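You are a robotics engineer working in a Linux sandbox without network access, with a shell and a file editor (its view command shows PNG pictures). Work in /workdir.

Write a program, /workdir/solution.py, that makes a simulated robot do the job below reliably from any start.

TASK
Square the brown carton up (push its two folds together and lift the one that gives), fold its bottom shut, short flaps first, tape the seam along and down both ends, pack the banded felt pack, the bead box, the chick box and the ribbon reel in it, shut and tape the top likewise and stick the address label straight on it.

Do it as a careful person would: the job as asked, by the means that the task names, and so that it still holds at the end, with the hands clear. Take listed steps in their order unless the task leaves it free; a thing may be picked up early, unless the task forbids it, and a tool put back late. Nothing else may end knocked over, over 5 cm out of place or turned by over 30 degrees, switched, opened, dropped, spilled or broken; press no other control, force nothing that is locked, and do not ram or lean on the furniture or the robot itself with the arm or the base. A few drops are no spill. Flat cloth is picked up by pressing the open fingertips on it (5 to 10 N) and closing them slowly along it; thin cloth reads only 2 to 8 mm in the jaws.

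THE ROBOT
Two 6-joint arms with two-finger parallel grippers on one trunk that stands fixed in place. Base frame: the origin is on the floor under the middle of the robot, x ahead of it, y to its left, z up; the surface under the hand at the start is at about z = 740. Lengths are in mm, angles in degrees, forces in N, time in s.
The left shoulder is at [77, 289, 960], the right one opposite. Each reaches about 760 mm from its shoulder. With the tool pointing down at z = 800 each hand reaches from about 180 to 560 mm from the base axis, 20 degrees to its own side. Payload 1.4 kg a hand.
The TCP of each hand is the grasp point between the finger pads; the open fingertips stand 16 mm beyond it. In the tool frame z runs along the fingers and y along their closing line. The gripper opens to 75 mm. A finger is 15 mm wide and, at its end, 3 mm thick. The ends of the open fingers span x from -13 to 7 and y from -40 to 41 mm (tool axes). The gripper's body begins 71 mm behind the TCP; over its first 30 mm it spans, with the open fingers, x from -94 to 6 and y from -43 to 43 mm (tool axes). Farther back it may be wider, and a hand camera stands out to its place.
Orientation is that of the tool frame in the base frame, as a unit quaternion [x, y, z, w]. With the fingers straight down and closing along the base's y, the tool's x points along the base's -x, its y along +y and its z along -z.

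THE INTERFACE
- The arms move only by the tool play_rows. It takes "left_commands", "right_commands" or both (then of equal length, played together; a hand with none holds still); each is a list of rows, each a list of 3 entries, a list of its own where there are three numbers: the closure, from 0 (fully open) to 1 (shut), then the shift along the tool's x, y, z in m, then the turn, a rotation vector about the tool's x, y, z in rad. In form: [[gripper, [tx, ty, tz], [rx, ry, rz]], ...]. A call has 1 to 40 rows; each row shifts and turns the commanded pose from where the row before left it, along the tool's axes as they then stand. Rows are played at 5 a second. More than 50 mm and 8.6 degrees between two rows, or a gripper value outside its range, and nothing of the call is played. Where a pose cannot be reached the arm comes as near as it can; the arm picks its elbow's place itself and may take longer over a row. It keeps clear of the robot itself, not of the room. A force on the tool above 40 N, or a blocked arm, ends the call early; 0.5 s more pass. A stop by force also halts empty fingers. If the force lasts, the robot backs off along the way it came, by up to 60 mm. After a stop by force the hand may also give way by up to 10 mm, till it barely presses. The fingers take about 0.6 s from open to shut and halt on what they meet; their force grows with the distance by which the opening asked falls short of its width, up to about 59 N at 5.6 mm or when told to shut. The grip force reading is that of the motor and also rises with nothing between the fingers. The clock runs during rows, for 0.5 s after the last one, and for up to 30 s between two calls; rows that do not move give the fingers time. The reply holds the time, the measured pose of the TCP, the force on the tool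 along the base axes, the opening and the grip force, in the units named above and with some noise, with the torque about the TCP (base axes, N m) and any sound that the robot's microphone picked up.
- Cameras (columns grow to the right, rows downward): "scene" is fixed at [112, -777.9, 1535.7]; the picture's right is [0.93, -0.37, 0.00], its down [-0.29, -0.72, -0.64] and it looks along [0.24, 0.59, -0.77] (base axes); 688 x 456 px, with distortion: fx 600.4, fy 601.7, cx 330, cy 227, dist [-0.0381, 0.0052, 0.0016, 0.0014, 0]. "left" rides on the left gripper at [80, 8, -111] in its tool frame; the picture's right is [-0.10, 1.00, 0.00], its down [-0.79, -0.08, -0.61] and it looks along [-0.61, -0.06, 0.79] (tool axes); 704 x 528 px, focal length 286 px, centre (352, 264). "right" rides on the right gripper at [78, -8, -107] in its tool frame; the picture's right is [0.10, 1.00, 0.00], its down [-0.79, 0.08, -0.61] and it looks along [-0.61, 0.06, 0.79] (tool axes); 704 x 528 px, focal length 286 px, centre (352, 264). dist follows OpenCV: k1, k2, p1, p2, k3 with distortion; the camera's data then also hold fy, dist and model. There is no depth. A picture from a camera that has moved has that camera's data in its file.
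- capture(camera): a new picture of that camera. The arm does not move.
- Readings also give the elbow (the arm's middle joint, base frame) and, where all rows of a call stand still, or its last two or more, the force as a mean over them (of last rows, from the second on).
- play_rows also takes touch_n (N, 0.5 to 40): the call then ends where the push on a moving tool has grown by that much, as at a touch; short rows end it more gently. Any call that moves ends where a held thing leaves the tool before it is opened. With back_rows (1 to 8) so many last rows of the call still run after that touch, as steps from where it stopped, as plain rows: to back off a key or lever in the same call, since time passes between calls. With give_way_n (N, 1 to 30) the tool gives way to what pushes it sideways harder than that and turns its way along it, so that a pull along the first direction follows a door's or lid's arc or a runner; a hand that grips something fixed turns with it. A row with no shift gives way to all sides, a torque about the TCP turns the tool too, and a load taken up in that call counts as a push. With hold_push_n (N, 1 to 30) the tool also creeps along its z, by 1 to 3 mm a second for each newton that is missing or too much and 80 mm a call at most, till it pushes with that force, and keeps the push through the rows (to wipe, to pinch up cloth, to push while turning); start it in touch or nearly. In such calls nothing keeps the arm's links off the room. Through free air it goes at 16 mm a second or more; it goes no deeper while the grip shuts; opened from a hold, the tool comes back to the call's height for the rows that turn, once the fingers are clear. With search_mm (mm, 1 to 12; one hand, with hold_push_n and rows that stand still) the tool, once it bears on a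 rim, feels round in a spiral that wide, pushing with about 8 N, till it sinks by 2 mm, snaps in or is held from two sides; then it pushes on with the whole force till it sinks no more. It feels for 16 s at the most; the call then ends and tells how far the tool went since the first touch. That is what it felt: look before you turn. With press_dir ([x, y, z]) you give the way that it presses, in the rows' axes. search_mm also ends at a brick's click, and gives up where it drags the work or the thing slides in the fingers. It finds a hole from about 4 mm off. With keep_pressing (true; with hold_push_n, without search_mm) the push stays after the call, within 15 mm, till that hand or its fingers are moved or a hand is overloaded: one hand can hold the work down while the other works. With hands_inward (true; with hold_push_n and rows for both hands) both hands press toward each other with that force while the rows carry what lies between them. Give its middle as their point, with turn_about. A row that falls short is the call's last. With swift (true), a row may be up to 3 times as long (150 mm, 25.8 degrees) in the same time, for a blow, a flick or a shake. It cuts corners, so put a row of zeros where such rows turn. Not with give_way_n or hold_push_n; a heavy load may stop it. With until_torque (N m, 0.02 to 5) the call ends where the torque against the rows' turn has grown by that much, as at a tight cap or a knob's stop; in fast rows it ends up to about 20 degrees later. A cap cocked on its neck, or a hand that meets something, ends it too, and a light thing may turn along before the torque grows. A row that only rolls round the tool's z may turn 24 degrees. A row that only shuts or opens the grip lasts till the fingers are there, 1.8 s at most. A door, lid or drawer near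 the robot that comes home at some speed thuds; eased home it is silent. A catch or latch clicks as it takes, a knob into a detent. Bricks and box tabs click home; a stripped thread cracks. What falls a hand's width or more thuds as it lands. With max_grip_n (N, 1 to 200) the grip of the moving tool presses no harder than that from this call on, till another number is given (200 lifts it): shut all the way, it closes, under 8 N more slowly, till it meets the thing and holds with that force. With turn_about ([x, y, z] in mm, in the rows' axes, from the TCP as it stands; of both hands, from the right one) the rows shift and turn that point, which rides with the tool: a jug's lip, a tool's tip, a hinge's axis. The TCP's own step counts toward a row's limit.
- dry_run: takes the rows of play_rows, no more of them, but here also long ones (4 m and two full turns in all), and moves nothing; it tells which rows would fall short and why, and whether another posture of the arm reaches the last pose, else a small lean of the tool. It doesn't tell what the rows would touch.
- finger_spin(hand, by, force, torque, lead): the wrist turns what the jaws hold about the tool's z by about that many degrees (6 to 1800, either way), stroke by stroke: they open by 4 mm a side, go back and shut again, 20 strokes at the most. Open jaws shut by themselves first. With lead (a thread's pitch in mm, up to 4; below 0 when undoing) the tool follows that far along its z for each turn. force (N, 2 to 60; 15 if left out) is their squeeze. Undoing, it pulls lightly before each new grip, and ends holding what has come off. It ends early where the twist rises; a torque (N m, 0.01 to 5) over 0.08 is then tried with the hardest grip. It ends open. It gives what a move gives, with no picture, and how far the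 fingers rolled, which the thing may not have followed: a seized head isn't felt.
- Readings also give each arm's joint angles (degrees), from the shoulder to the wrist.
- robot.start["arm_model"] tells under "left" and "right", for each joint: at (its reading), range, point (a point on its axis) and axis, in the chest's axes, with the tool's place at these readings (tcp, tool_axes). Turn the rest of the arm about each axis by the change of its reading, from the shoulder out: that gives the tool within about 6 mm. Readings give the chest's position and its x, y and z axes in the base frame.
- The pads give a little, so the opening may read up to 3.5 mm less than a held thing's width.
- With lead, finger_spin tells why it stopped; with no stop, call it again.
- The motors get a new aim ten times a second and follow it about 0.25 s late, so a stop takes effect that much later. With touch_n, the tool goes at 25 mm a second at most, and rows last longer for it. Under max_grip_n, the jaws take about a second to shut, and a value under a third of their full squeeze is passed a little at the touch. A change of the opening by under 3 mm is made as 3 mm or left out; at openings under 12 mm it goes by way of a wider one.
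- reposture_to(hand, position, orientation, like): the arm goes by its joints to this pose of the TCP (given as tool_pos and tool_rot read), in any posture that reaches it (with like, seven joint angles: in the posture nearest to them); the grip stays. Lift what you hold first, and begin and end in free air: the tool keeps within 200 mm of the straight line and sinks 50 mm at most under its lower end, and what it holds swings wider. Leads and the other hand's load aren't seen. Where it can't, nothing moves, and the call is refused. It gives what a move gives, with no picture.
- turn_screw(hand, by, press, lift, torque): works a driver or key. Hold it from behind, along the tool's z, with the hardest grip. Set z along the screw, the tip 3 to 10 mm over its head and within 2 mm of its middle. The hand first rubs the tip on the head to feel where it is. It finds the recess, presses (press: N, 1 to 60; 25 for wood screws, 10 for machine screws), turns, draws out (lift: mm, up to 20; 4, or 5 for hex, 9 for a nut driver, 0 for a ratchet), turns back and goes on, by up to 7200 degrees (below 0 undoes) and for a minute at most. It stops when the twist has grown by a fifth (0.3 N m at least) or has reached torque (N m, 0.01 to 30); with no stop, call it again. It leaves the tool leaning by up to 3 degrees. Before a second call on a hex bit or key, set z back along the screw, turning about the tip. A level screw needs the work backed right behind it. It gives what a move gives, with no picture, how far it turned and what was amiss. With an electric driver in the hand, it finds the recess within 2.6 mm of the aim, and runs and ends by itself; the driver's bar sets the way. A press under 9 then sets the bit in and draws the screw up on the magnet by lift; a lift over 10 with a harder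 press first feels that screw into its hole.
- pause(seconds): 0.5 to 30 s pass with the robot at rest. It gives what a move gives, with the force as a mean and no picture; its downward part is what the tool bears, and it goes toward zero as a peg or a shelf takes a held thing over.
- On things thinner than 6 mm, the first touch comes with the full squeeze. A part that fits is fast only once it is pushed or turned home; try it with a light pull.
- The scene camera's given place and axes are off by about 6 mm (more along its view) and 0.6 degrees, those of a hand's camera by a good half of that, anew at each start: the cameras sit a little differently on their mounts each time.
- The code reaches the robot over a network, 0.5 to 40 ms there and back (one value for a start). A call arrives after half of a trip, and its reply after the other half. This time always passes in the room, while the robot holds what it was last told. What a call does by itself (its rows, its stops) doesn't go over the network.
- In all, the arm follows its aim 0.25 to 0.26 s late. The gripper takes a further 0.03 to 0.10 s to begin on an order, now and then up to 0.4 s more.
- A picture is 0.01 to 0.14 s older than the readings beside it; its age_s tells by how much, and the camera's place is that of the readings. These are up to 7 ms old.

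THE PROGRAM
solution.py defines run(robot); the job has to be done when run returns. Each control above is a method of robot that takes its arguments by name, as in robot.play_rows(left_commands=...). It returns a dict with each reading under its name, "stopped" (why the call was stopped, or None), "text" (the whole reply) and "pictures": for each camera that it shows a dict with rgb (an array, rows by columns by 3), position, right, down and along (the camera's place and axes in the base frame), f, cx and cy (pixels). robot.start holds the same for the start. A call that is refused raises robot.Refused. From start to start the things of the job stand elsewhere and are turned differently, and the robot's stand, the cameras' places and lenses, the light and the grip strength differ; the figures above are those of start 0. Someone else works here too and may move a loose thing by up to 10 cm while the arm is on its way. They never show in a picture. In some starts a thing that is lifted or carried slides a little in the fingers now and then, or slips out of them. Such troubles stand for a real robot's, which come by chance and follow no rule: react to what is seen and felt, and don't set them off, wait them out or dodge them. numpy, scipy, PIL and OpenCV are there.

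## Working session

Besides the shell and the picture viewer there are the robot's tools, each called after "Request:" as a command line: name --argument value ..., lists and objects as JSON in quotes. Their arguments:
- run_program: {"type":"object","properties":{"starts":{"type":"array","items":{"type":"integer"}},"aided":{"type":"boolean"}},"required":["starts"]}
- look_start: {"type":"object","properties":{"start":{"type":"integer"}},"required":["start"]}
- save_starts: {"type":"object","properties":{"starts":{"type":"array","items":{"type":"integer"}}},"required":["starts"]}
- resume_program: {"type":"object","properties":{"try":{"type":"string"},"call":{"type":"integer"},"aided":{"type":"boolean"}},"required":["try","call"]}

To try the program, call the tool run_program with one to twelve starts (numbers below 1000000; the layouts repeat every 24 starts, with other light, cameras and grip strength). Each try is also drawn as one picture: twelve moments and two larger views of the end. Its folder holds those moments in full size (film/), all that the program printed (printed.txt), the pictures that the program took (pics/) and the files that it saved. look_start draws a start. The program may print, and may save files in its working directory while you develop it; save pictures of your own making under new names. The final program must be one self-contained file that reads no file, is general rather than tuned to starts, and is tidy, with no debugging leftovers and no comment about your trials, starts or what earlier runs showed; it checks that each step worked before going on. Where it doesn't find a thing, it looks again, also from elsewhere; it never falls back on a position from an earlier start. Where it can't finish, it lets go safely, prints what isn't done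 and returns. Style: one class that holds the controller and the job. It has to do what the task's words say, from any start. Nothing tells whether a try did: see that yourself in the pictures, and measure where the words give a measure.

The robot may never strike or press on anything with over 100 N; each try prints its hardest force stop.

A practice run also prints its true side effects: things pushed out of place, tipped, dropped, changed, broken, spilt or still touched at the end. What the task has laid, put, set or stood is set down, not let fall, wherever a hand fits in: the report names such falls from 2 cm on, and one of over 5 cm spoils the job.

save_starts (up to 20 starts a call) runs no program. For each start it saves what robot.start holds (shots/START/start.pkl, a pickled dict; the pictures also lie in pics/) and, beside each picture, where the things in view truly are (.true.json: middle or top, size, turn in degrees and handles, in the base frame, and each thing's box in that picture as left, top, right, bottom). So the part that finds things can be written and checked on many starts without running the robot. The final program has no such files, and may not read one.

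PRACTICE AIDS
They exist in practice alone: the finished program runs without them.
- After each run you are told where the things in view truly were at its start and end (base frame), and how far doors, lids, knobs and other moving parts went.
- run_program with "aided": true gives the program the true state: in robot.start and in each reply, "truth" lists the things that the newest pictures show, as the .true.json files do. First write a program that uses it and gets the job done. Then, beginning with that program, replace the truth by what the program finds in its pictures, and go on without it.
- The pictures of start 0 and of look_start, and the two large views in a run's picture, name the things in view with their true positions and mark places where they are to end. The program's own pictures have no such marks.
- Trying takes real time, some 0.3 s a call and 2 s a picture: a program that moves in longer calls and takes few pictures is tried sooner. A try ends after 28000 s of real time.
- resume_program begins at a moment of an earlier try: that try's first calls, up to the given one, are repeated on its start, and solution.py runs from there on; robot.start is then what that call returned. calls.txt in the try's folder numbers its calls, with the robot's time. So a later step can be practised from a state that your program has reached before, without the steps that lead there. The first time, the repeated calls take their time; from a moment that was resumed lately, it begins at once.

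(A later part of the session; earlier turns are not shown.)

```bash
cd /workdir; cat dev.py x3.py fk.sh; cat solution.py; cat fake.py; cat /tmp/design.py
```

```text
"dev layer: truth, logging, resume"
import sys,os,glob,pickle,builtins,time,traceback
exec(compile(''.join(open(f).read() for f in sorted(glob.glob('/workdir/src/*.py'))),'/workdir/core.py','exec'))
open('/workdir/core.py','w').write(''.join(open(f).read() for f in sorted(glob.glob('/workdir/src/*.py'))))
A=vec
INRUN='/runs/' in os.getcwd(); _log=open('log.txt','w') if INRUN else sys.stdout
def print(*a,**k): builtins.print(*a,**k,file=_log,flush=True)
def f0(v): return '['+' '.join('%.0f'%x for x in np.ravel(v))+']'
def f1(v): return '['+' '.join('%.1f'%x for x in np.ravel(v))+']'
def f2(v): return '['+' '.join('%.2f'%x for x in np.ravel(v))+']'
CAL0={'left':(A(-0.52,0.84,-0.10,0.68,0.69,1.11),A(-2.13,-2.05,5.12),A(-0.30,-0.34,6.84,0.12,-0.18,-0.04)),'right':(A(0.65,0.14,0.44,-0.97,2.31,0.85),A(3.71,2.62,-2.31),A(11.12,1.28,-12.51,-0.02,-0.42,-0.07))}
CAL1={'left':(A(-1.39,0.88,0,-1.26,-0.17,-0.90),A(-13.17,-8.39,0.87),A(-3.61,-3.27,-2.15,-0.24,0.17,0.02)),'right':(A(-0.08,-0.75,0.52,-5.53,0.48,0.76),A(-21.67,1.47,-0.17),A(-4.33,0.26,6.04,-0.08,-0.05,0.06))}
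def load_state(run,call):
    return pickle.load(open(glob.glob('/workdir/runs/%03d_*/state/%d.pk'%(run,call))[0],'rb'))
class Any:
    def __init__(s,v): s.v=v
    def __repr__(s): return "any"
    __array_ufunc__=None
    __lt__=__gt__=__le__=__ge__=lambda a,b:True
class Mock:
    "kinematic stand-in for the robot"
    class Refused(Exception): pass
    def __init__(s,start): s.start=start; s.r=dict(start); s.P=None
    def play_rows(s,**kw):
        r={k:v for k,v in s.r.items() if 'reach' not in k}; r['stopped']=None; r['heard']='rip snap'
        for h in SIDE:
            for i,(g,t,w) in enumerate(kw.get(h+'_commands',[])):
                assert np.linalg.norm(t)<=.05 and np.linalg.norm(w)<=.1501,(t,w)
                p,R=s.P[h]; p=p+R@A(*t)*1000; R=R@Rotation.from_rotvec(w).as_matrix(); q=inverse(h,p,R)
                if (q<LOWEST-A(0,0,17,0,0,0)).any() or (q>HIGHEST).any(): r[h+' hand out of reach']=(i,f0(p),f0(q)); break
                s.P[h]=(p,R); r[h+'_joint angles']=list(np.insert(q,2,0)); r[h+'_grip_width']=75*(1-g); r[h+'_tool_pos']=p; r[h+'_tool_rot']=Rotation.from_matrix(R).as_quat()
        r['t']+=.5+.2*max(len(kw.get(h+'_commands',[])) for h in SIDE); s.r=r; return r
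    def pause(s,seconds): return s.r
    def capture(s,camera): return dict(s.r,pictures={camera:pickle.load(open('/workdir/shots/1/start.pkl','rb'))['pictures'][camera]})
class Dev(Packer):
    def __init__(s,robot,cal=None,at=None):
        "at=(run,call): resume"
        if robot is None:
            if isinstance(at,tuple): st=load_state(*at); robot=Mock(st['reading'])
            else:
                import json; r=pickle.load(open('/workdir/shots/%d/start.pkl'%(at if at is not None else 1),'rb')); r['truth']=[t for j in glob.glob('/workdir/shots/%d/pics/*.true.json'%(at if at is not None else 1)) for t in json.load(open(j))['things']]; robot=Mock(r)
        super().__init__(robot); s.T={}; s.calls=0; s.mem={}; s.verbose=True
        if isinstance(at,tuple):
            try: s.__dict__.update(load_state(*at))
            except IndexError:
                print('no state'); s.calls=at[1]
                for h in SIDE: s.opening[h]=s.reading[h+'_grip_width']
            s.reading=robot.start
        for h,c in (cal or {}).items(): s.error[h]=s.calibration[h]=np.concatenate(c) if len(c)==3 else c
        if isinstance(robot,Mock): robot.P={h:forward(h,s.aim[h])[:2] for h in SIDE}
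        s.note(); s.dirty=False
    def note(s):
        t=s.reading.get('truth') or []; s.T.update({x['name']:x for x in t}); s.fresh={x['name'] for x in t}
    def save(s):
        if INRUN and s.dirty:
            os.makedirs('state',exist_ok=True); d={k:v for k,v in s.__dict__.items() if k not in('robot','verbose','watch') and not callable(v)}; d['reading']={k:v for k,v in s.reading.items() if k!='pictures'}
            if 'after' in d: d['aim']={**d['aim'],**d.pop('after')}
            pickle.dump(d,open('state/%d.pk'%s.calls,'wb')); s.dirty=False
    def call(s,name,**kw):
        r=super().call(name,**kw); s.calls+=1; s.note(); s.dirty=True
        extra={k:v for k,v in r.items() if not k.startswith(('left_','right_','chest','left joints','right joints','stopped')) and k not in('t','taken','text','truth','pictures','arm_model') and v!='rip snap'}
        if extra.get('heard')=='rip': extra.pop('heard')
        if r.get('stopped') or extra: print('  !!',s.calls,(r.get('stopped') or '')[:200],extra)
        if name!='play_rows': s.save()
        return r
    def play(s,*a,**k):
        ok=super().play(*a,**k); s.save(); return ok
    def jaws(s,*a,**k):
        w=super().jaws(*a,**k); s.save(); return Any(w) if isinstance(s.robot,Mock) else w
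    watch=False
    def follow(s,W,knots,*a,**k):
        knots=list(knots)
        for ks in([[n] for n in knots] if s.watch==2 else [knots]):
            super().follow(W,ks,*a,**k)
            if s.watch: print('k%d'%ks[-1],*[f0(s.pose(h,None,TIP)[0]-s.pose(h,W[h]['q'][ks[-1]],TIP)[0])+f0(s.push(h,TIP)) for h in SIDE if h in W],end=' '); s.show()
    def say(s,*a): print('%3d %5.1f'%(s.calls,s.reading['t']),*a)
    def snap(s,cam,name=None):
        pic=s.call('capture',camera=cam)['pictures'][cam]; s.save()
        if name and INRUN: cv2.imwrite(name+'.png',pic['rgb'][...,::-1]); pickle.dump(dict(pic=pic,q={h:s.angles(h) for h in SIDE},truth=s.reading.get('truth')),open(name+'.pkl','wb'))
        return pic
    def flaps(s):
        return ' '.join('%s:%.0f'%(''.join(w[0] for w in n.split()[2:]),t['now']) for n,t in sorted(s.T.items()) if n in s.fresh and 'now' in t and abs(t['now'])>0.6 and 'back wall' not in n and 'left wall' not in n)
    def true_box(s):
        T=s.T; th=[T[k]['now'] for k in('brown carton left wall','brown carton right wall') if k in s.fresh]; th=th[0] if th else 90
        ct,st=cos(th),sin(th); M=[];W=[]
        wall={'front':A(-75*ct,75*st+1.75,0),'back':A(75*ct,-75*st-1.75,0),'left':A(-110-1.75*st,-1.75*ct,0),'right':A(110+1.75*st,1.75*ct,0)}
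        for k,p in wall.items():
            nm='brown carton' if k=='front' else 'brown carton %s wall'%k
            if nm in s.fresh: M.append(p); W.append(T[nm]['centre'])
            for end,sg in(('top',1),('bottom',-1)):
                nm='brown carton %s %s flap'%(k,end)
                if nm in s.fresh: M.append(p+Z*sg*(48 if k in('front','back') else 44.9)); W.append(T[nm]['pivot'])
        if len(M)<3: return np.zeros(3),np.eye(3)
        M,W=np.array(M),np.array(W,float); R=Rotation.align_vectors(W-W.mean(0),M-M.mean(0))[0].as_matrix()
        return W.mean(0)-R@M.mean(0),R
    def true_skew(s):
        c,B=s.true_box(); U=upright(c,B)[1]; th=[s.T[k]['now'] for k in('brown carton left wall','brown carton right wall') if k in s.fresh]; th=th[0] if th else 90
        d=U.T@B@A(-cos(th),sin(th),0); return arctan(d[0]*np.sign(d[1]),abs(d[1]))
    def show(s,name=None,cam='scene'):
        if name is not None: s.snap(cam,name)
        c,B=s.true_box(); s.say('BOX',f0(c),'az%.0f'%(arctan(B[1,0],B[0,0])%180),'' if abs(B[2,2])>.9995 else 'x'+f2(B[:,0])+'z'+f2(B[:,2]),s.flaps()); return c,B
    def true_flat(s):
        t=s.T['brown carton']; return A(*t['centre'][:2],740),turn(Z,t['yaw'])
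    def true_gun(s):
        t=s.T['red tape gun']; G=turn(Z,t['yaw']); return A(*t['centre'])+G@A(141.5,-49.5,0),G
    def roll(s,lane,along,height,tilt,*a,**k):
        super().roll(lane,along,height,tilt,*a,**k)
        if s.watch:
            c,B=upright(*s.true_box()); B=B*A(-1,-1,1); p,R=s.pose('right',None,s.gun_in_hand[0]); G=R@s.gun_in_hand[1]; Gb=B.T@G
            slip=f0(G.T@(A(*s.T['red tape gun']['centre'])-p)-A(-141.5,49.5,0)) if 'red tape gun' in s.fresh else '?'
            s.say('%4d %3d %3d'%(along,height,tilt),'at',f0(B.T@(p-c)),'tau%.0f'%arctan(Gb[0,0],-Gb[2,0]),'F',f1(lane['force']),'sh',f0(lane['shift']),'slip',slip,'box',f0(B.T@(c-lane['box'][0])),'%.0f'%(arctan(B[1,0],B[0,0])),s.flaps(),'gap%.0f'%s.arms_gap('left',s.angles('left'),s.angles('right')))
    def look_again(s,name,ways):
        if isinstance(s.robot,Mock): return 0
        s.snap(list(ways)[0])
        if name=='carton':
            c,B=s.true_box(); old=s.box; B=frame(Z,B[:,0]*np.sign(B[:,0]@old[1][:,0])); s.box=(c,B); return np.linalg.norm(c-old[0])
        old=s.blocks[name]; t=s.T['banded '*(name=='felt pack')+name]; s.blocks[name]=(A(*t['centre']),turn(Z,t['yaw']),GOODS[name]); return np.linalg.norm(old[0]-s.blocks[name][0])
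    def goods(s):
        c,B=upright(*s.true_box())
        s.say(*['%s %s %.0f%s;'%(n.split()[-2],f0(B.T@(A(*t['centre'])-c)+Z*(c[2]-740)),t['yaw']-arctan(B[1,0],B[0,0]),'' if n in s.fresh else '(old)') for n,t in s.T.items() if n.replace('banded ','') in GOODS])
    def true_things(s):
        for n,t in s.T.items():
            if 'size' in t and 'centre' in t and 'carton' not in n and 'label' not in n and 'gun' not in n: s.blocks[n.replace('banded ','')]=(A(*t['centre']),turn(Z,t['yaw']),A(*t['size'])/2)
        if 'address label' in s.T:
            t=s.T['address label']; R=turn(Z,t['yaw']); s.blocks['feeder']=(A(*t['centre'][:2],778)+R@A(0,15,0),R,A(60,72,40))
def guarded(f):
    def run(robot):
        try: f(robot)
        except Exception: print(traceback.format_exc()[-900:])
    return run
from dev import *
def rep(g,W):
    for h,w in W.items():
        R=g.pose(h,w['q'])[1]; print('  ',h,'cost %.1f'%w['cost'],'margin %.0f'%margin(w['aims']).min(),'z',f2(R[0,:,2]),f2(R[-1,:,2]),'x',f2(R[0,:,0]),f2(R[-1,:,0]),'steps',f0(angle_between(R[1:],R[:-1])))
def errs(g,W,k): return ' '.join(f0(g.pose(h,None,TIP)[0]-g.pose(h,W[h]['q'][k],TIP)[0])+f1(g.push(h,TIP)) for h in W)
def stand(x,y,az,z=864): return A(x,y,z),frame(Z,-heading(az))
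def carry(g,start,goal,roll,ends,fine=True):
    t=time.time(); W=g.plan_carry(start,goal,roll,ends); rep(g,W); print('plan %.1f s'%(time.time()-t))
    g.arrive(W,g.surroundings()+[whole_carton(start,ends)]); n=len(W['left']['q'])
    for ks in ([[1,2]]+[[k] for k in range(3,n-2)]+[[n-2,n-1]] if fine else [list(range(1,n))]):
        g.follow(W,ks,mm=10,deg=3.5); c,B=g.true_box(); print(*[f0(B.T@(g.pose(h,None,TIP)[0]-c)) for h in SIDE],errs(g,W,ks[-1]),end=''); g.show()
def why(g,hand,knots,point,opening,beside=None,touching=False,rigid=False):
    "which knots have no pose, and the best margins"
    able=True
    for i,k in enumerate(knots):
        q=g.solve(hand,k['place'],k['axes'],point).reshape(-1,6); room=np.minimum(margin(q),margin(g.loaded(hand,q,k.get('force',0*Z),point))); room=np.where(np.isfinite(k.get('dislike',0)+room),room,-99)
        ok=room>1.5; gap=np.full(len(q),-99.); ag=gap.copy()
        if ok.any():
            gap[ok]=g.clearance(hand,q[ok],k['blocks'],opening,touching)
            if beside is not None: ag[ok]=g.arms_gap(hand,q[ok],beside['q'][i] if isinstance(beside,dict) else beside,opening)
        fin=(gap>0)&((ag>ARMS_APART) if beside is not None else True); able=able&fin if rigid else fin
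        print('   knot',i,'reach',ok.sum(),'free',(gap>0).sum(),'apart',fin.sum(),'rigid',able.sum(),'margin %.0f gap %.0f arms %.0f'%(room.max(),gap.max(),ag[gap>0].max() if (gap>0).any() else -99),f0(q[room.argmax()]))
def explain(g):
    "make plan print why it fails"
    old=g.plan
    def plan(hand,knots,point,opening,beside=None,rigid=False,touching=False):
        w=old(hand,knots,point,opening,beside,rigid,touching)
        if w is None: print(' no way',hand); why(g,hand,knots,point,opening,beside,touching,rigid)
        return w
    g.plan=plan
def fold(g,box,names,steps,others,mock=False,fine=True,watch=30,w=30,along={},back=True):
    "steps: (deg, r, force, rise)"
    K={h:[hook_knot(box,names[h],d,r,f,g.surroundings()+open_carton(box,others),w,along.get(h,0),up) for d,r,f,up in steps] for h in names}
    t=time.time(); W=g.plan_both('fold',{h:dict(knots=K[h],point=TIP,opening=w,touching=True) for h in SIDE}) if len(names)==2 else {h:g.plan_one(h,'fold',K[h],TIP,w,touching=True) for h in names}
    W={h:W[h] for h in SIDE if h in W}; rep(g,W); print('plan %.1f s'%(time.time()-t))
    g.arrive(W,g.surroundings()+open_carton(box,{**{n:0 for n in FLAPS},**others})); n=len(steps)
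    for ks in ([[k] for k in range(1,n)] if fine else [list(range(1,n))]):
        g.follow(W,ks); k=ks[-1]; print(steps[k][0],errs(g,W,k),end=''); c,B=g.show()
        if not mock and (np.linalg.norm(c-box[0])>watch or abs(B[:,0]@box[1][:,1])>.25): return False
    return True
SHORT={'left':'left','right':'right'}; LONG={'left':'far','right':'near'}
def press(g,box,names,steps,others,mock=False,watch=30,w=0):
    "steps: (deg, r, force)"
    K={h:[fold_knot(box,names[h],d,r,f,g.surroundings()+open_carton(box,{**others,**{n:max(d,0) for n in names.values()}})) for d,r,f in steps] for h in names}
    t=time.time(); W=g.plan_both('fold',{h:dict(knots=K[h],point=TIP,opening=w,touching=True) for h in SIDE})
    W={h:W[h] for h in SIDE if h in W}; rep(g,W); print('plan %.1f s'%(time.time()-t))
    g.arrive(W,g.surroundings()+open_carton(box,{**{n:0 for n in FLAPS},**others})); n=len(steps)
    for k in g.track(W,range(1,n)):
        print(steps[k][0],errs(g,W,k),end=''); c,B=g.show()
        if not mock and (np.linalg.norm(c-box[0])>watch or abs(B[:,0]@box[1][:,1])>.25): return None
    return W
def look(g,hand,target,dist=260,name=None,dirs=None,blocks=None):
    cam=A(80,0,-111); view=apply(ATTITUDES,unit(A(-.12,0,1)))
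    w=g.plan_one(hand,'look',[dict(place=target-dist*view,axes=ATTITUDES,blocks=blocks or g.surroundings(),dislike=0 if dirs is None else 30*(1-view@unit(dirs)))],cam,g.opening[hand])
    g.travel({hand:w['q'][0]},blocks=blocks); return g.snap(hand,name)
def cross(b): return upright(b[0],b[1][:,[1,0,2]])
def lie(g,name=None,crosswise=False):
    "truth of a lying carton in lying() axes"
    c,B=g.show(name); z=B[:,2]*np.sign(B[0,2]); y=B[:,0 if crosswise else 1]; y=-y*np.sign(y[2]); return c,np.column_stack([np.cross(y,z),y,z])
def loud(g):
    old=g.arrive
    def arrive(W,*a):
        if all('cost' in w for w in W.values()): rep(g,W)
        old(W,*a)
    g.arrive=arrive
#!/bin/bash
cd /tmp && python3 -c "
import runpy; runpy.run_path('/workdir/solution.py')['run'](None)" 2>&1 | tail -n ${1:-25}
import sys; sys.path.insert(0,'/workdir')
from x3 import *
@guarded
def run(robot):
    g=Dev(robot,CAL1,at=(81,203)); g.snap('left','a0'); g.snap('scene','a1')
    for w in(62,54,48,42):
        print(w,g.jaws('left',w,max_grip_n=20),g.reading['left_grip_force'],f0(g.reading['left_tool_pos'])); g.snap('left','b%d'%w); print(g.T['banded felt pack']['centre'])
"kinematic mock: python3 fake.py START [file]"
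import sys,pickle,json,os,runpy,glob
sys.path.insert(0,'/workdir'); k=int(sys.argv[1]); f=os.path.abspath(sys.argv[2] if len(sys.argv)>2 else 'solution.py')
os.makedirs('/tmp/fk',exist_ok=True); os.chdir('/tmp/fk')
from lib import *
import lib
class Fake:
    class Refused(Exception): pass
    def __init__(s):
        s.start=pickle.load(open('/workdir/shots/%d/start.pkl'%k,'rb')); T={}
        for j in glob.glob('/workdir/shots/%d/pics/*.true.json'%k):
            for t in json.load(open(j))['things']: T[t['name']]=t
        s.start['truth']=list(T.values()); s.r=dict(s.start); s.r['stopped']=None
        s.P={h:fk0(h,np.delete(np.array(s.start[h+'_joint angles'],float),2)) for h in SIDE}
    def play_rows(s,**kw):
        r=dict(s.r); r['stopped']=None; r.pop('pictures',None); r.pop('arm_model',None)
        for h in SIDE:
            for i,(g,t,w) in enumerate(kw.get(h+'_commands',[])):
                assert np.linalg.norm(t)<=.05 and np.linalg.norm(w)<=.1501,(t,w)
                p,R=s.P[h]; p=p+R@A(*t)*1000; R=R@Rot.from_rotvec(w).as_matrix(); q,m=ik0(h,p,R)
                if m<0: r[h+' hand out of reach']=(i,f0(p),q); break
                s.P[h]=(p,R); r[h+'_joint angles']=list(np.insert(q,2,0)); r[h+'_grip_width']=75*(1-g); r[h+'_tool_pos']=p; r[h+'_tool_rot']=Rot.from_matrix(R).as_quat()
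                p1,R1=fk(h,q)
                if 'touch_n' in kw and (p1+R1@TIP)[2]<740: r['stopped']="stopped in row %d row's line asked"%(i+1); break
        r['t']+=.5+.2*max(len(kw.get(h+'_commands',[])) for h in SIDE); s.r={a:b for a,b in r.items() if 'reach' not in a}; return r
    def pause(s,seconds): return s.r
    def capture(s,camera): return dict(s.r,pictures={camera:dict(s.start['pictures'][camera])})
runpy.run_path(f)['run'](Fake())
import sys; sys.path.insert(0,'/workdir')
from dev import *
g=Dev(None,None,at=1); rng=np.random.default_rng(1)
blocks=g.surroundings()+[(A(500,0,780),np.eye(3),A(450,900,45)),(A(800,-250,885),np.eye(3),A(190,330,145))]
GM=np.zeros((528,704),np.uint8)
cv2.fillPoly(GM,[np.array([(270,215),(288,222),(280,350),(405,350),(410,220),(432,218),(490,290),(560,320),(600,380),(540,470),(470,528),(220,528),(125,380),(150,320),(225,270)])],1); GM=cv2.dilate(GM,np.ones((15,15)))>0
sig=np.r_[[2.5]*6,[10]*3,1,1,1.2,[.35]*3]
def ring(c,yaw):
    P=[];N=[]
    for n,a,b in((X,185,124),(-X,185,124),(Y,124,185),(-Y,124,185)):
        for t in np.linspace(-.9,.9,7): P.append(n*a+np.cross(Z,n)*t*b); N.append(n)
    R=turn(Z,yaw); return A(*c,745)+np.array(P)@R.T,np.array(N)@R.T
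rings=[ring((440,-260),-90),ring((340,-200),-80),ring((500,-380),-100)]
for h in SIDE:
    v=View(h,g.angles(h),g.reading['pictures'][h],A(160,160,160))
    # work poses
    pl=np.vstack([rng.uniform((300,-220,750),(520,20,900),(3000,3)),rng.uniform(*(((220,-50,750),(560,300,780)) if h=='left' else ((250,-600,750),(520,-400,790))),(1500,3))])
    at=ATTITUDES[ATTITUDES[:,2,2]<-cos(50)]; Q=inverse(h,pl,at[rng.integers(len(at),size=len(pl))]); Q=Q[margin(Q)>8][::6][:150]
    J=np.concatenate([np.radians(g.jacobian(h,Q,TIP))*1000,np.broadcast_to(np.eye(3),(len(Q),3,3)),np.zeros((len(Q),6,3))],1); Wt=np.einsum('nik,njk->ij',J,J)/len(Q); Wt[:6,:6]+=np.eye(6)*2
    C=rng.uniform(LOWEST+10,HIGHEST-10,(150000,6)); C[:,0]=rng.uniform(-35,70,len(C)); p,R=forward(h,C)[:2]
    C=C[(R[:,2,2]<-.45)&(p[:,2]>860)&(p[:,2]<1120)&(p[:,0]>170)&(p[:,1]*SIDE[h]>-120)]
    C=C[(g.clearance(h,C,blocks,75)>45)&(g.arms_gap(h,C,PARKED)>90)]; cand=[]
    for q in C:
        v.q=q; I=[]
        for P,N in rings:
            u=v.pixels(P,np.zeros(15)); ok=(u>8).all(1)&(u<A(696,520)).all(1); ok[ok]=~GM[u[ok,1].astype(int),u[ok,0].astype(int)]
            if ok.mean()<.45 or np.mean(np.linalg.norm(P-v.camera(np.zeros(15))[0],axis=1))>720: break
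            t=unit(v.pixels(P+np.cross(Z,N),np.zeros(15))-u); n=t[:,::-1]*A(1,-1)
            Jv=np.array([((v.pixels(P,e*1e-2)-u)*n).sum(1)[ok]*100 for e in np.eye(15)]).T
            S=np.eye(ok.sum())*.8**2+Jv[:,9:]@np.diag([1,1,1,.04,.04,.04])@Jv[:,9:].T
            I.append(Jv.T@np.linalg.solve(S,Jv))
        else: cand.append((q,np.mean(I,0)))
    print(h,len(Q),len(C),len(cand))
    I=np.array([c[1] for c in cand]); I0=np.diag(1/sig**2); sel=[]
    crit=lambda H:np.einsum('...ij,ji->...',np.linalg.inv(H),Wt)
    for n in range(8): sel.append(crit(I0+I[sel].sum(0)+I).argmin()); 
    for it in range(3):
        for n in range(8): sel[n]=crit(I0+I[sel[:n]+sel[n+1:]].sum(0)+I).argmin()
    print('rms',np.sqrt(crit(I0+I[sel].sum(0))),f2(np.sqrt(np.diag(np.linalg.inv(I0+I[sel].sum(0))))))
    for i in sorted(sel,key=lambda i:cand[i][0][5]): q=cand[i][0]; v.q=q; c,Cm=v.camera(np.zeros(15)); print(tuple(int(round(a)) for a in q),'cam',f0(c),f2(Cm[:,2]),'tcp',f0(forward(h,q)[0]))
```

View /workdir/v/lay.png

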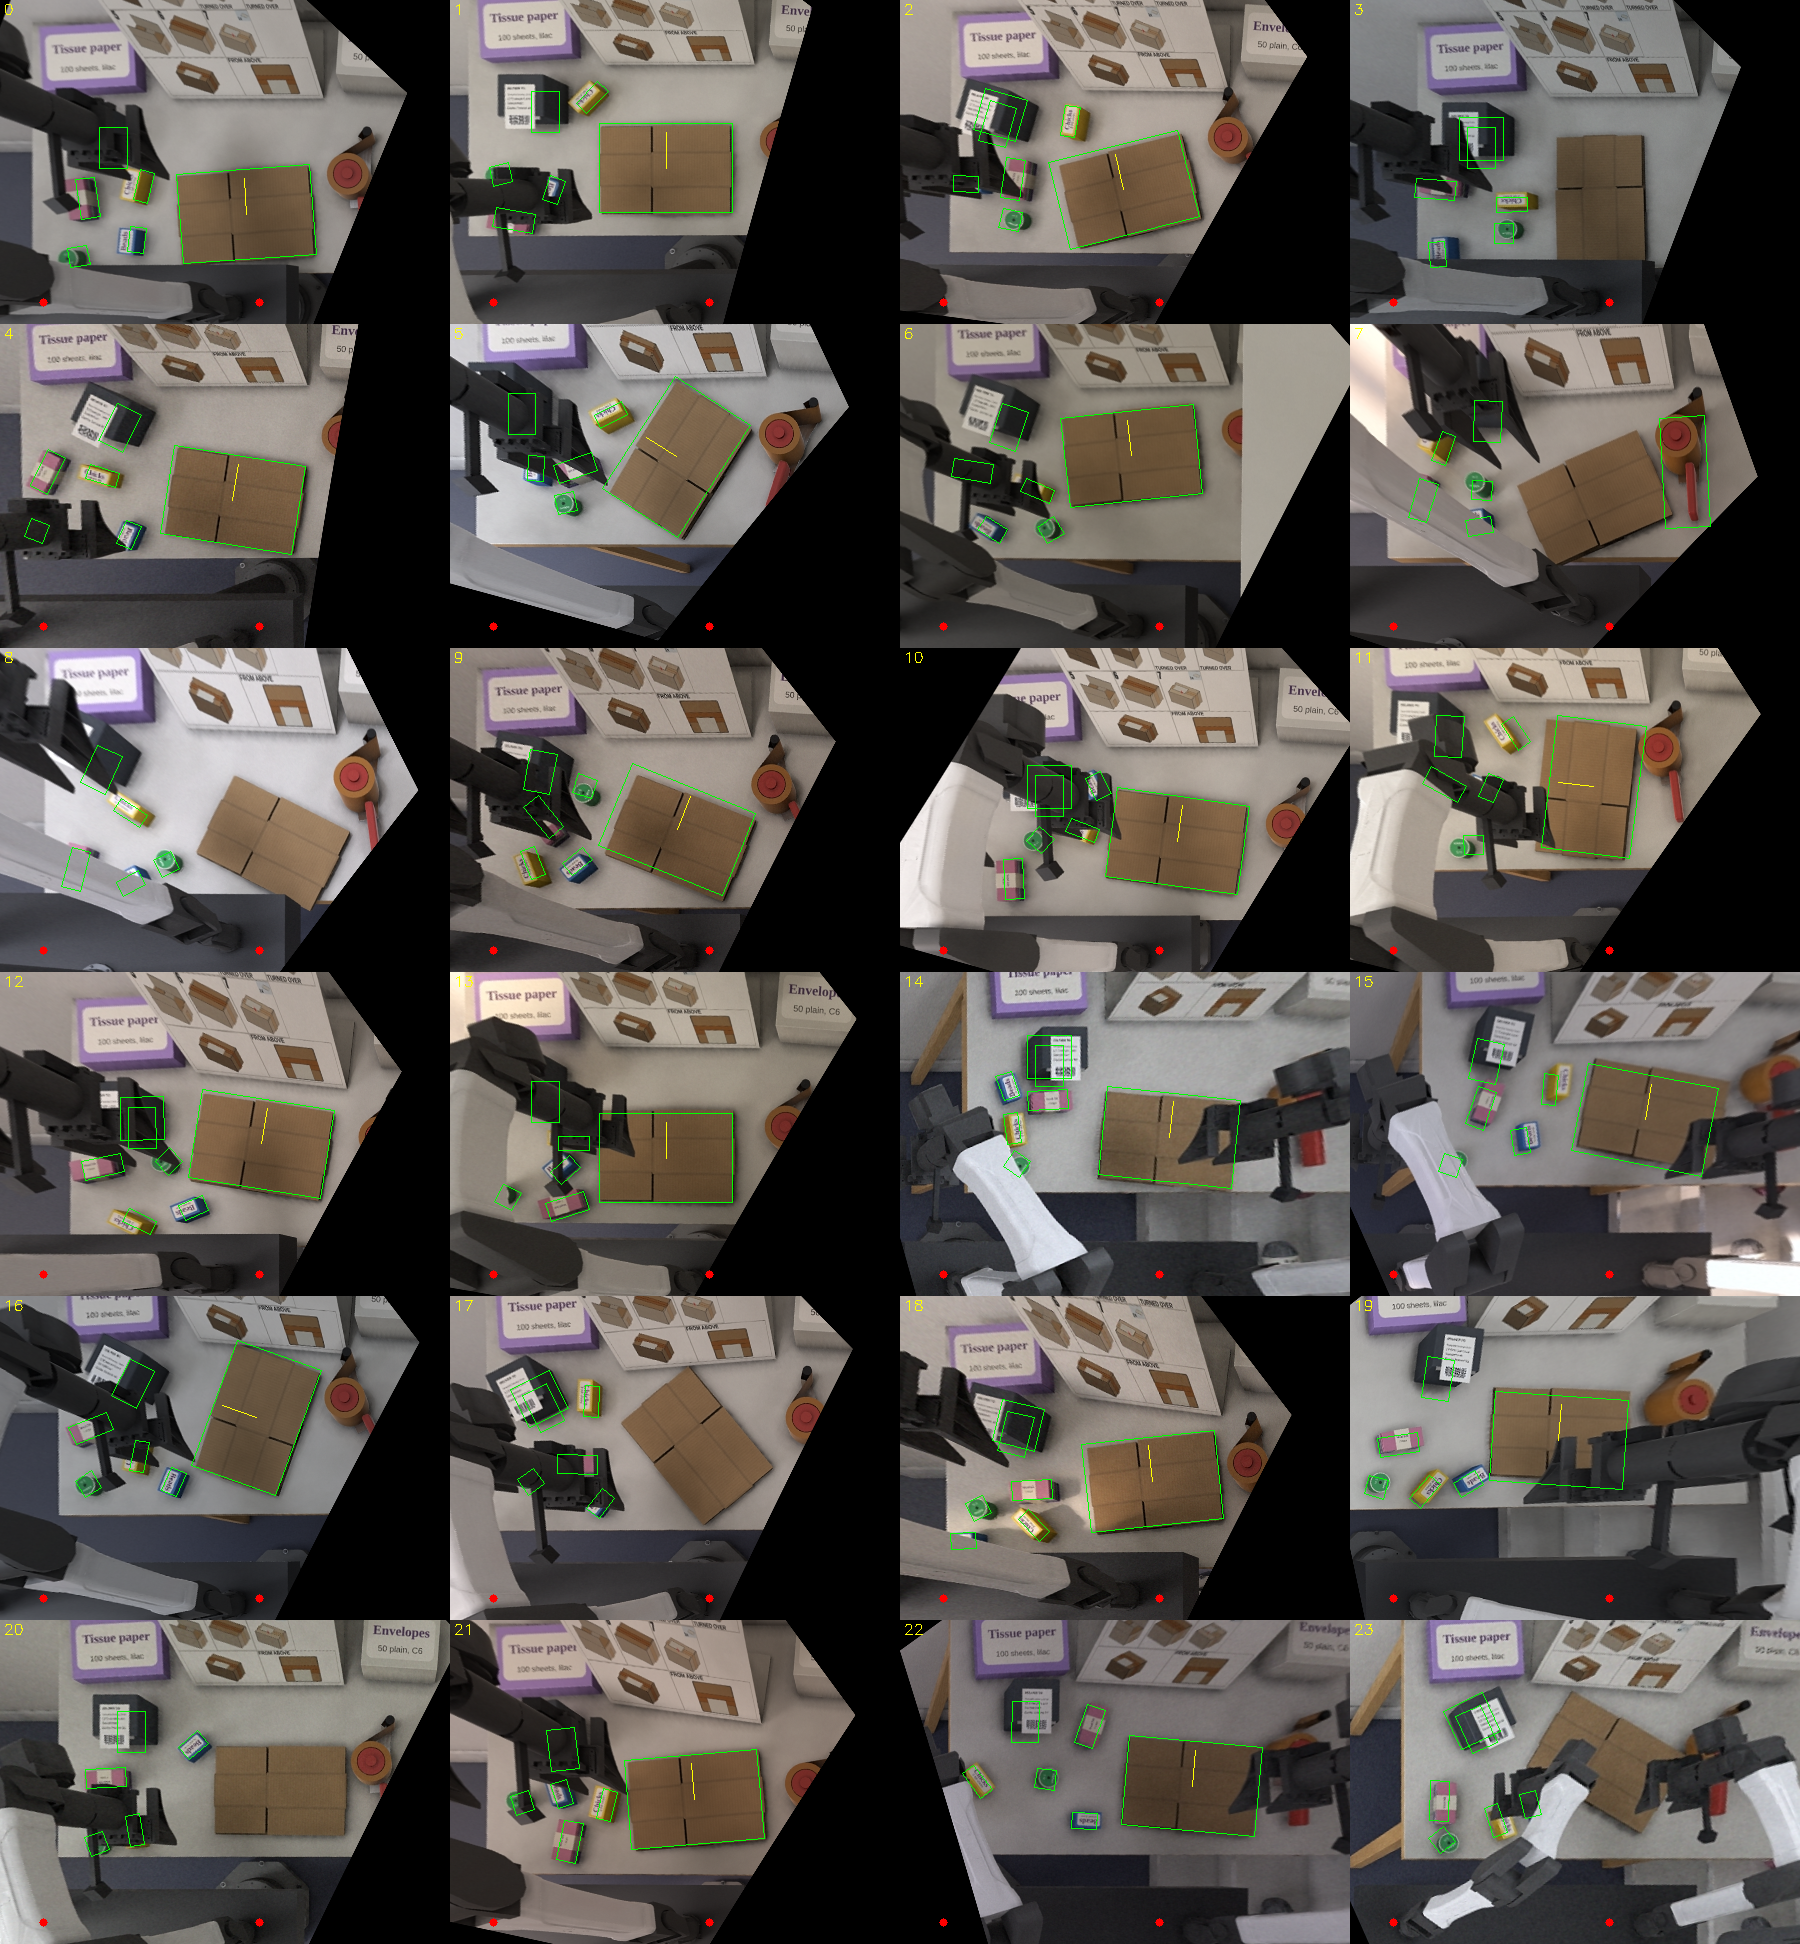

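```bash
cd /workdir; python3 tile.py o 3 0.9 shots/1/pics/000_scene.png shots/1/pics/000_left.png shots/1/pics/000_right.png shots/7/pics/000_scene.png shots/7/pics/000_left.png shots/7/pics/000_right.png; ls shots/1/pics; ls runs/008_start1 | head -8
```

```text
000_left.json
000_left.png
000_left.true.json
000_right.json
000_right.png
000_right.true.json
000_scene.json
000_scene.png
000_scene.true.json
calls.txt
film
film.png
fits.pk
l00.pkl
l00.png
l01.pkl
l01.png
```

View /workdir/v/o.png

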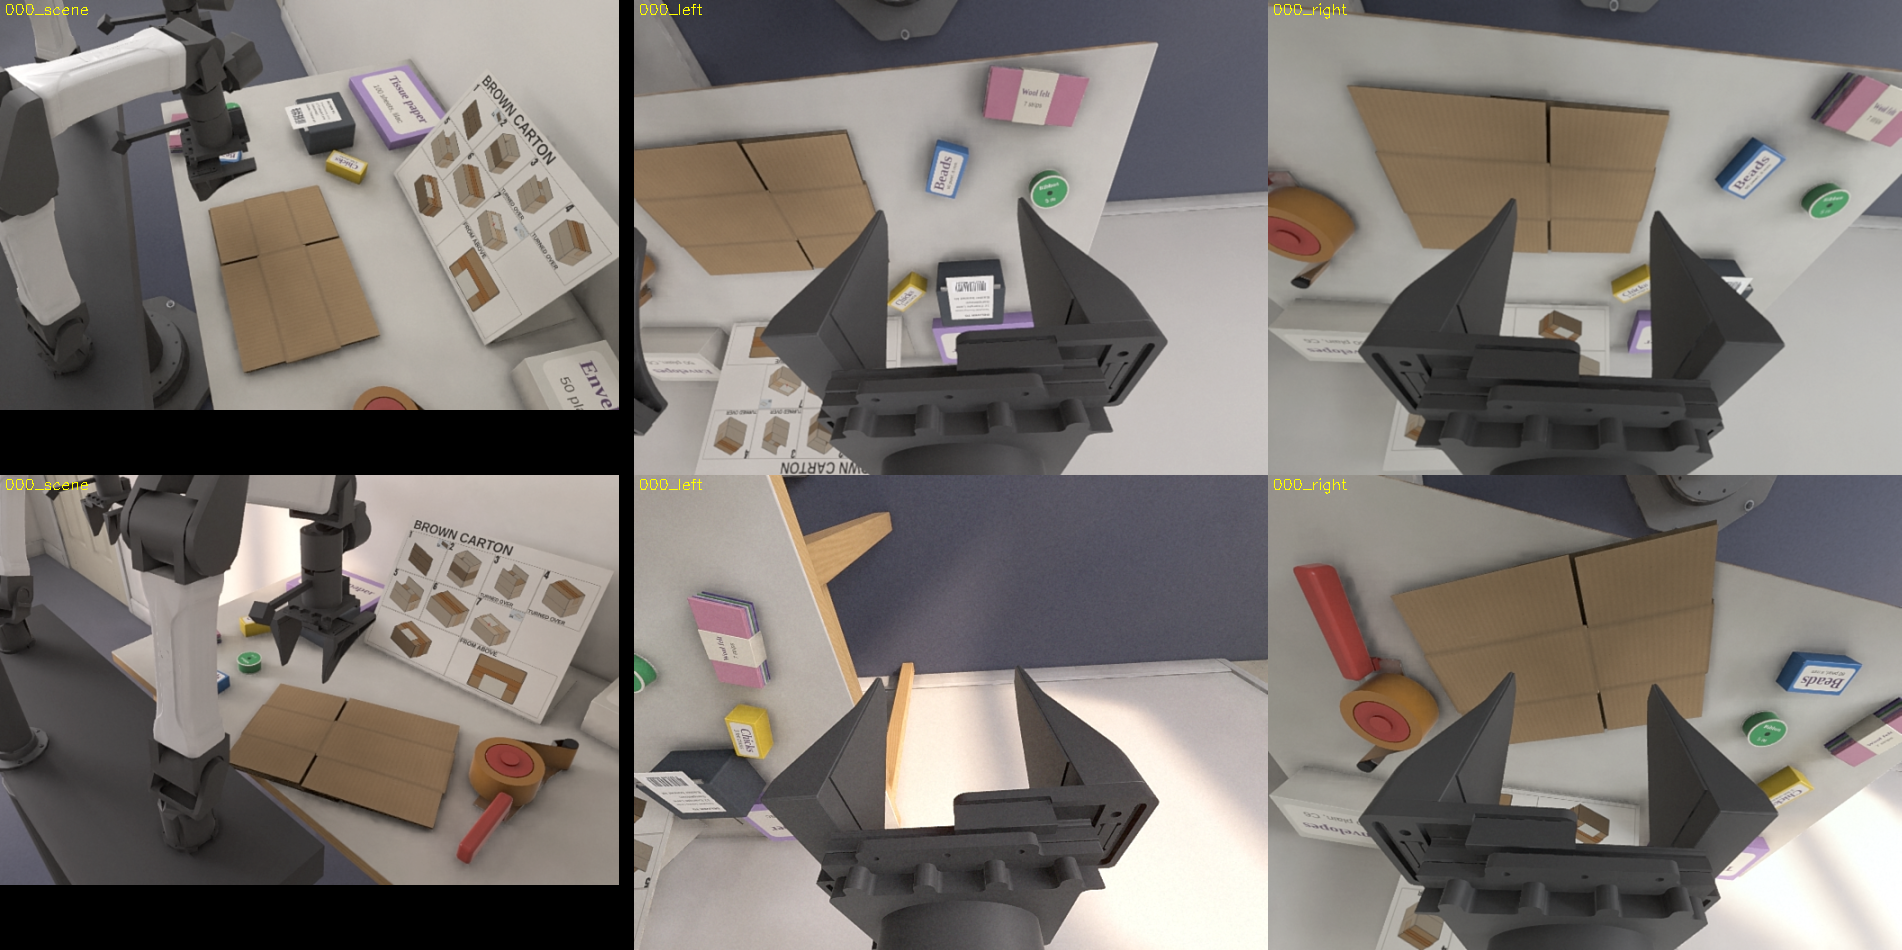

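```bash
cd /workdir; cat > /tmp/d2.py <<'E'
src=open('/tmp/design.py').read()
src=src.replace("(R[:,2,2]<-.45)&(p[:,2]>860)","(R[:,2,2]<-.55)&(p[:,2]>875)")
src=src.replace("I0=np.diag(1/sig**2); sel=[]","I0=np.diag(1/sig**2)+sum(info(q) for q in FIX[h]); sel=[]").replace("range(8)","range(6)")
src=src.replace("for h in SIDE:\n","""def info(q):
    v.q=q; I=[]
    for P,N in rings:
        u=v.pixels(P,np.zeros(15)); ok=(u>8).all(1)&(u<A(696,520)).all(1); ok[ok]=~GM[u[ok,1].astype(int),u[ok,0].astype(int)]
        t=unit(v.pixels(P+np.cross(Z,N),np.zeros(15))-u); n=t[:,::-1]*A(1,-1)
        Jv=np.array([((v.pixels(P,e*1e-2)-u)*n).sum(1)[ok]*100 for e in np.eye(15)]).T
        S=np.eye(ok.sum())*.8**2+Jv[:,9:]@np.diag([1,1,1,.04,.04,.04])@Jv[:,9:].T
        I.append(Jv.T@np.linalg.solve(S,Jv))
    return np.mean(I,0)
def at(h,p,pitch=0,roll=0,yaw=0): return np.round(inverse(h,A(*p),turn(Z,yaw)@turn(X,roll)@turn(Y,-pitch)@frame(-Z,-X)))
FIX={'left':[at('left',(235,200,975),-8),at('left',(400,260,965),0,-12),at('left',(380,20,965),0,0,0)],'right':[at('right',(235,-300,975),-8),at('right',(380,-500,965),0,10),at('right',(380,-60,965),0,8)]}
for h in SIDE:
    for q in FIX[h]: print(h,tuple(int(a) for a in q),margin(q),g.clearance(h,q,blocks,75),g.arms_gap(h,q,PARKED))
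for h in SIDE:
""",1)
exec(src)
E
OMP_NUM_THREADS=1 python3 /tmp/d2.py
```

```text
left (22, 0, 108, 80, 87, 22) 8.0 115.30210876464844 439.62943197423454
left (1, 25, 78, 77, 78, 1) 11.0 117.17926025390625 522.9028244321321
left (38, 48, 40, 92, 90, 38) -4.0 115.04963684082031 299.97191083561825
right (0, -4, 112, 81, 90, 0) 7.0 113.72550201416016 515.4124055971703
right (-32, 39, 56, 90, 82, -33) -2.0 118.40594482421875 580.3770342947238
right (31, 34, 64, 78, 83, 31) 10.0 119.40985107421875 346.3086431307008
left 150 5452 585
rms 1.9588934738847796 [0.16 0.30 0.38 0.38 0.13 0.32 1.37 1.28 2.28 0.67 0.72 0.86 0.11 0.11 0.30]
(22, 12, 121, 30, 37, -97) cam [423 183 909] [-0.49 -0.87 -0.04] tcp [357 63 900]
(52, 32, 96, 6, 107, -71) cam [428 40 992] [0.20 -0.81 -0.56] tcp [460 -68 914]
(58, -20, 156, -11, 102, -46) cam [248 197 946] [0.23 -0.96 -0.19] tcp [282 67 917]
(64, 52, 45, 68, 112, -41) cam [333 -29 1042] [0.18 -0.63 -0.76] tcp [360 -111 936]
(37, 49, 42, 75, 38, -12) cam [351 54 1027] [0.08 -0.98 -0.20] tcp [358 -79 996]
(29, 15, 125, 11, 40, 106) cam [285 38 1066] [0.23 -0.37 -0.90] tcp [314 -17 943]
right 150 4931 928
rms 1.7099814839500722 [0.15 0.22 0.33 0.33 0.10 0.34 0.90 1.09 1.50 0.64 0.75 0.84 0.11 0.11 0.30]
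(7, -29, 165, -7, 106, -88) cam [254 -411 1000] [0.65 0.46 -0.61] tcp [345 -351 915]
(-31, 19, 101, 67, 43, -85) cam [309 -503 939] [0.50 0.86 -0.08] tcp [378 -385 924]
(66, 26, 109, 77, 138, -83) cam [310 -43 1058] [-0.04 -0.53 -0.84] tcp [308 -118 942]
(-17, -76, 139, 64, 86, -39) cam [43 -379 1032] [0.97 0.21 -0.12] tcp [177 -352 1013]
(-22, 34, 97, 63, 44, 80) cam [437 -318 1046] [-0.02 0.18 -0.98] tcp [434 -289 911]
(64, -5, 123, 42, 126, 89) cam [128 -4 975] [0.93 -0.28 -0.24] tcp [256 -41 939]
```

```bash
cd /workdir; cat >> src/28_sight.py <<'E'
E
python3 - <<'E'
s=open('/workdir/src/28_sight.py').read()
s=s.replace("FEEDER = vec(59, 60, 37.5)\n","""FEEDER = vec(59, 60, 37.5)

# Joint angles from which the hands look over the table, and which together show the errors of the joints.
SURVEY = {"left": ((22, 0, 108, 78, 87, 22), (1, 25, 78, 76, 78, 1), (14, 35, 72, 52, 90, 14), (29, 15, 125, 11, 40, 106),
                   (37, 49, 42, 75, 38, -12), (64, 52, 45, 68, 112, -41), (52, 32, 96, 6, 107, -71),
                   (22, 12, 121, 30, 37, -97), (58, -20, 156, -11, 102, -46)),
          "right": ((0, -4, 112, 79, 90, 0), (-32, 37, 64, 78, 82, -33), (-31, 19, 101, 67, 43, -85),
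                    (7, -29, 165, -7, 106, -88), (66, 26, 109, 77, 138, -83), (31, 34, 64, 78, 83, 31),
                    (64, -5, 123, 42, 126, 89), (-22, 34, 97, 63, 44, 80), (-17, -76, 139, 64, 86, -39))}
""")
open('/workdir/src/28_sight.py','w').write(s)
E
cat > solution.py <<'E'
import sys; sys.path.insert(0,'/workdir')
from x3 import *
@guarded
def run(robot):
    g=Dev(robot,None,at=1); g.blocks['things']=(A(500,0,780),np.eye(3),A(450,900,45)); g.blocks['back']=(A(800,-250,885),np.eye(3),A(190,330,145))
    for h in('right','left'):
        g.park(OTHER[h])
        for i,q in enumerate(SURVEY[h]):
            g.travel({h:A(*q)}); a=g.angles(h); g.snap(h,'%s%d'%(h[0],i)); g.say(h,i,f1(g.angles(h)-a))
    g.snap('scene','scene')
E
./fk.sh
```

```text
  3   3.4 right 0 [0.0 0.0 0.0 0.0 0.0 0.0]
  5   5.3 right 1 [0.0 0.0 0.0 0.0 0.0 0.0]
  7   7.6 right 2 [0.0 0.0 0.0 0.0 0.0 0.0]
  9  10.5 right 3 [0.0 0.0 0.0 0.0 0.0 0.0]
 11  13.8 right 4 [0.0 0.0 0.0 0.0 0.0 0.0]
 13  18.9 right 5 [0.0 0.0 0.0 0.0 0.0 0.0]
 15  21.0 right 6 [0.0 0.0 0.0 0.0 0.0 0.0]
 17  24.7 right 7 [0.0 0.0 0.0 0.0 0.0 0.0]
 19  29.8 right 8 [0.0 0.0 0.0 0.0 0.0 0.0]
 22  33.6 left 0 [0.0 0.0 0.0 0.0 0.0 0.0]
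 24  35.1 left 1 [0.0 0.0 0.0 0.0 0.0 0.0]
 26  36.4 left 2 [0.0 0.0 0.0 0.0 0.0 0.0]
 28  39.5 left 3 [0.0 0.0 0.0 0.0 0.0 0.0]
 30  43.0 left 4 [0.0 0.0 0.0 0.0 0.0 0.0]
 32  45.9 left 5 [0.0 0.0 0.0 0.0 0.0 0.0]
 34  47.8 left 6 [0.0 0.0 0.0 0.0 0.0 0.0]
 36  50.3 left 7 [0.0 0.0 0.0 0.0 0.0 0.0]
 38  52.4 left 8 [0.0 0.0 0.0 0.0 0.0 0.0]
```

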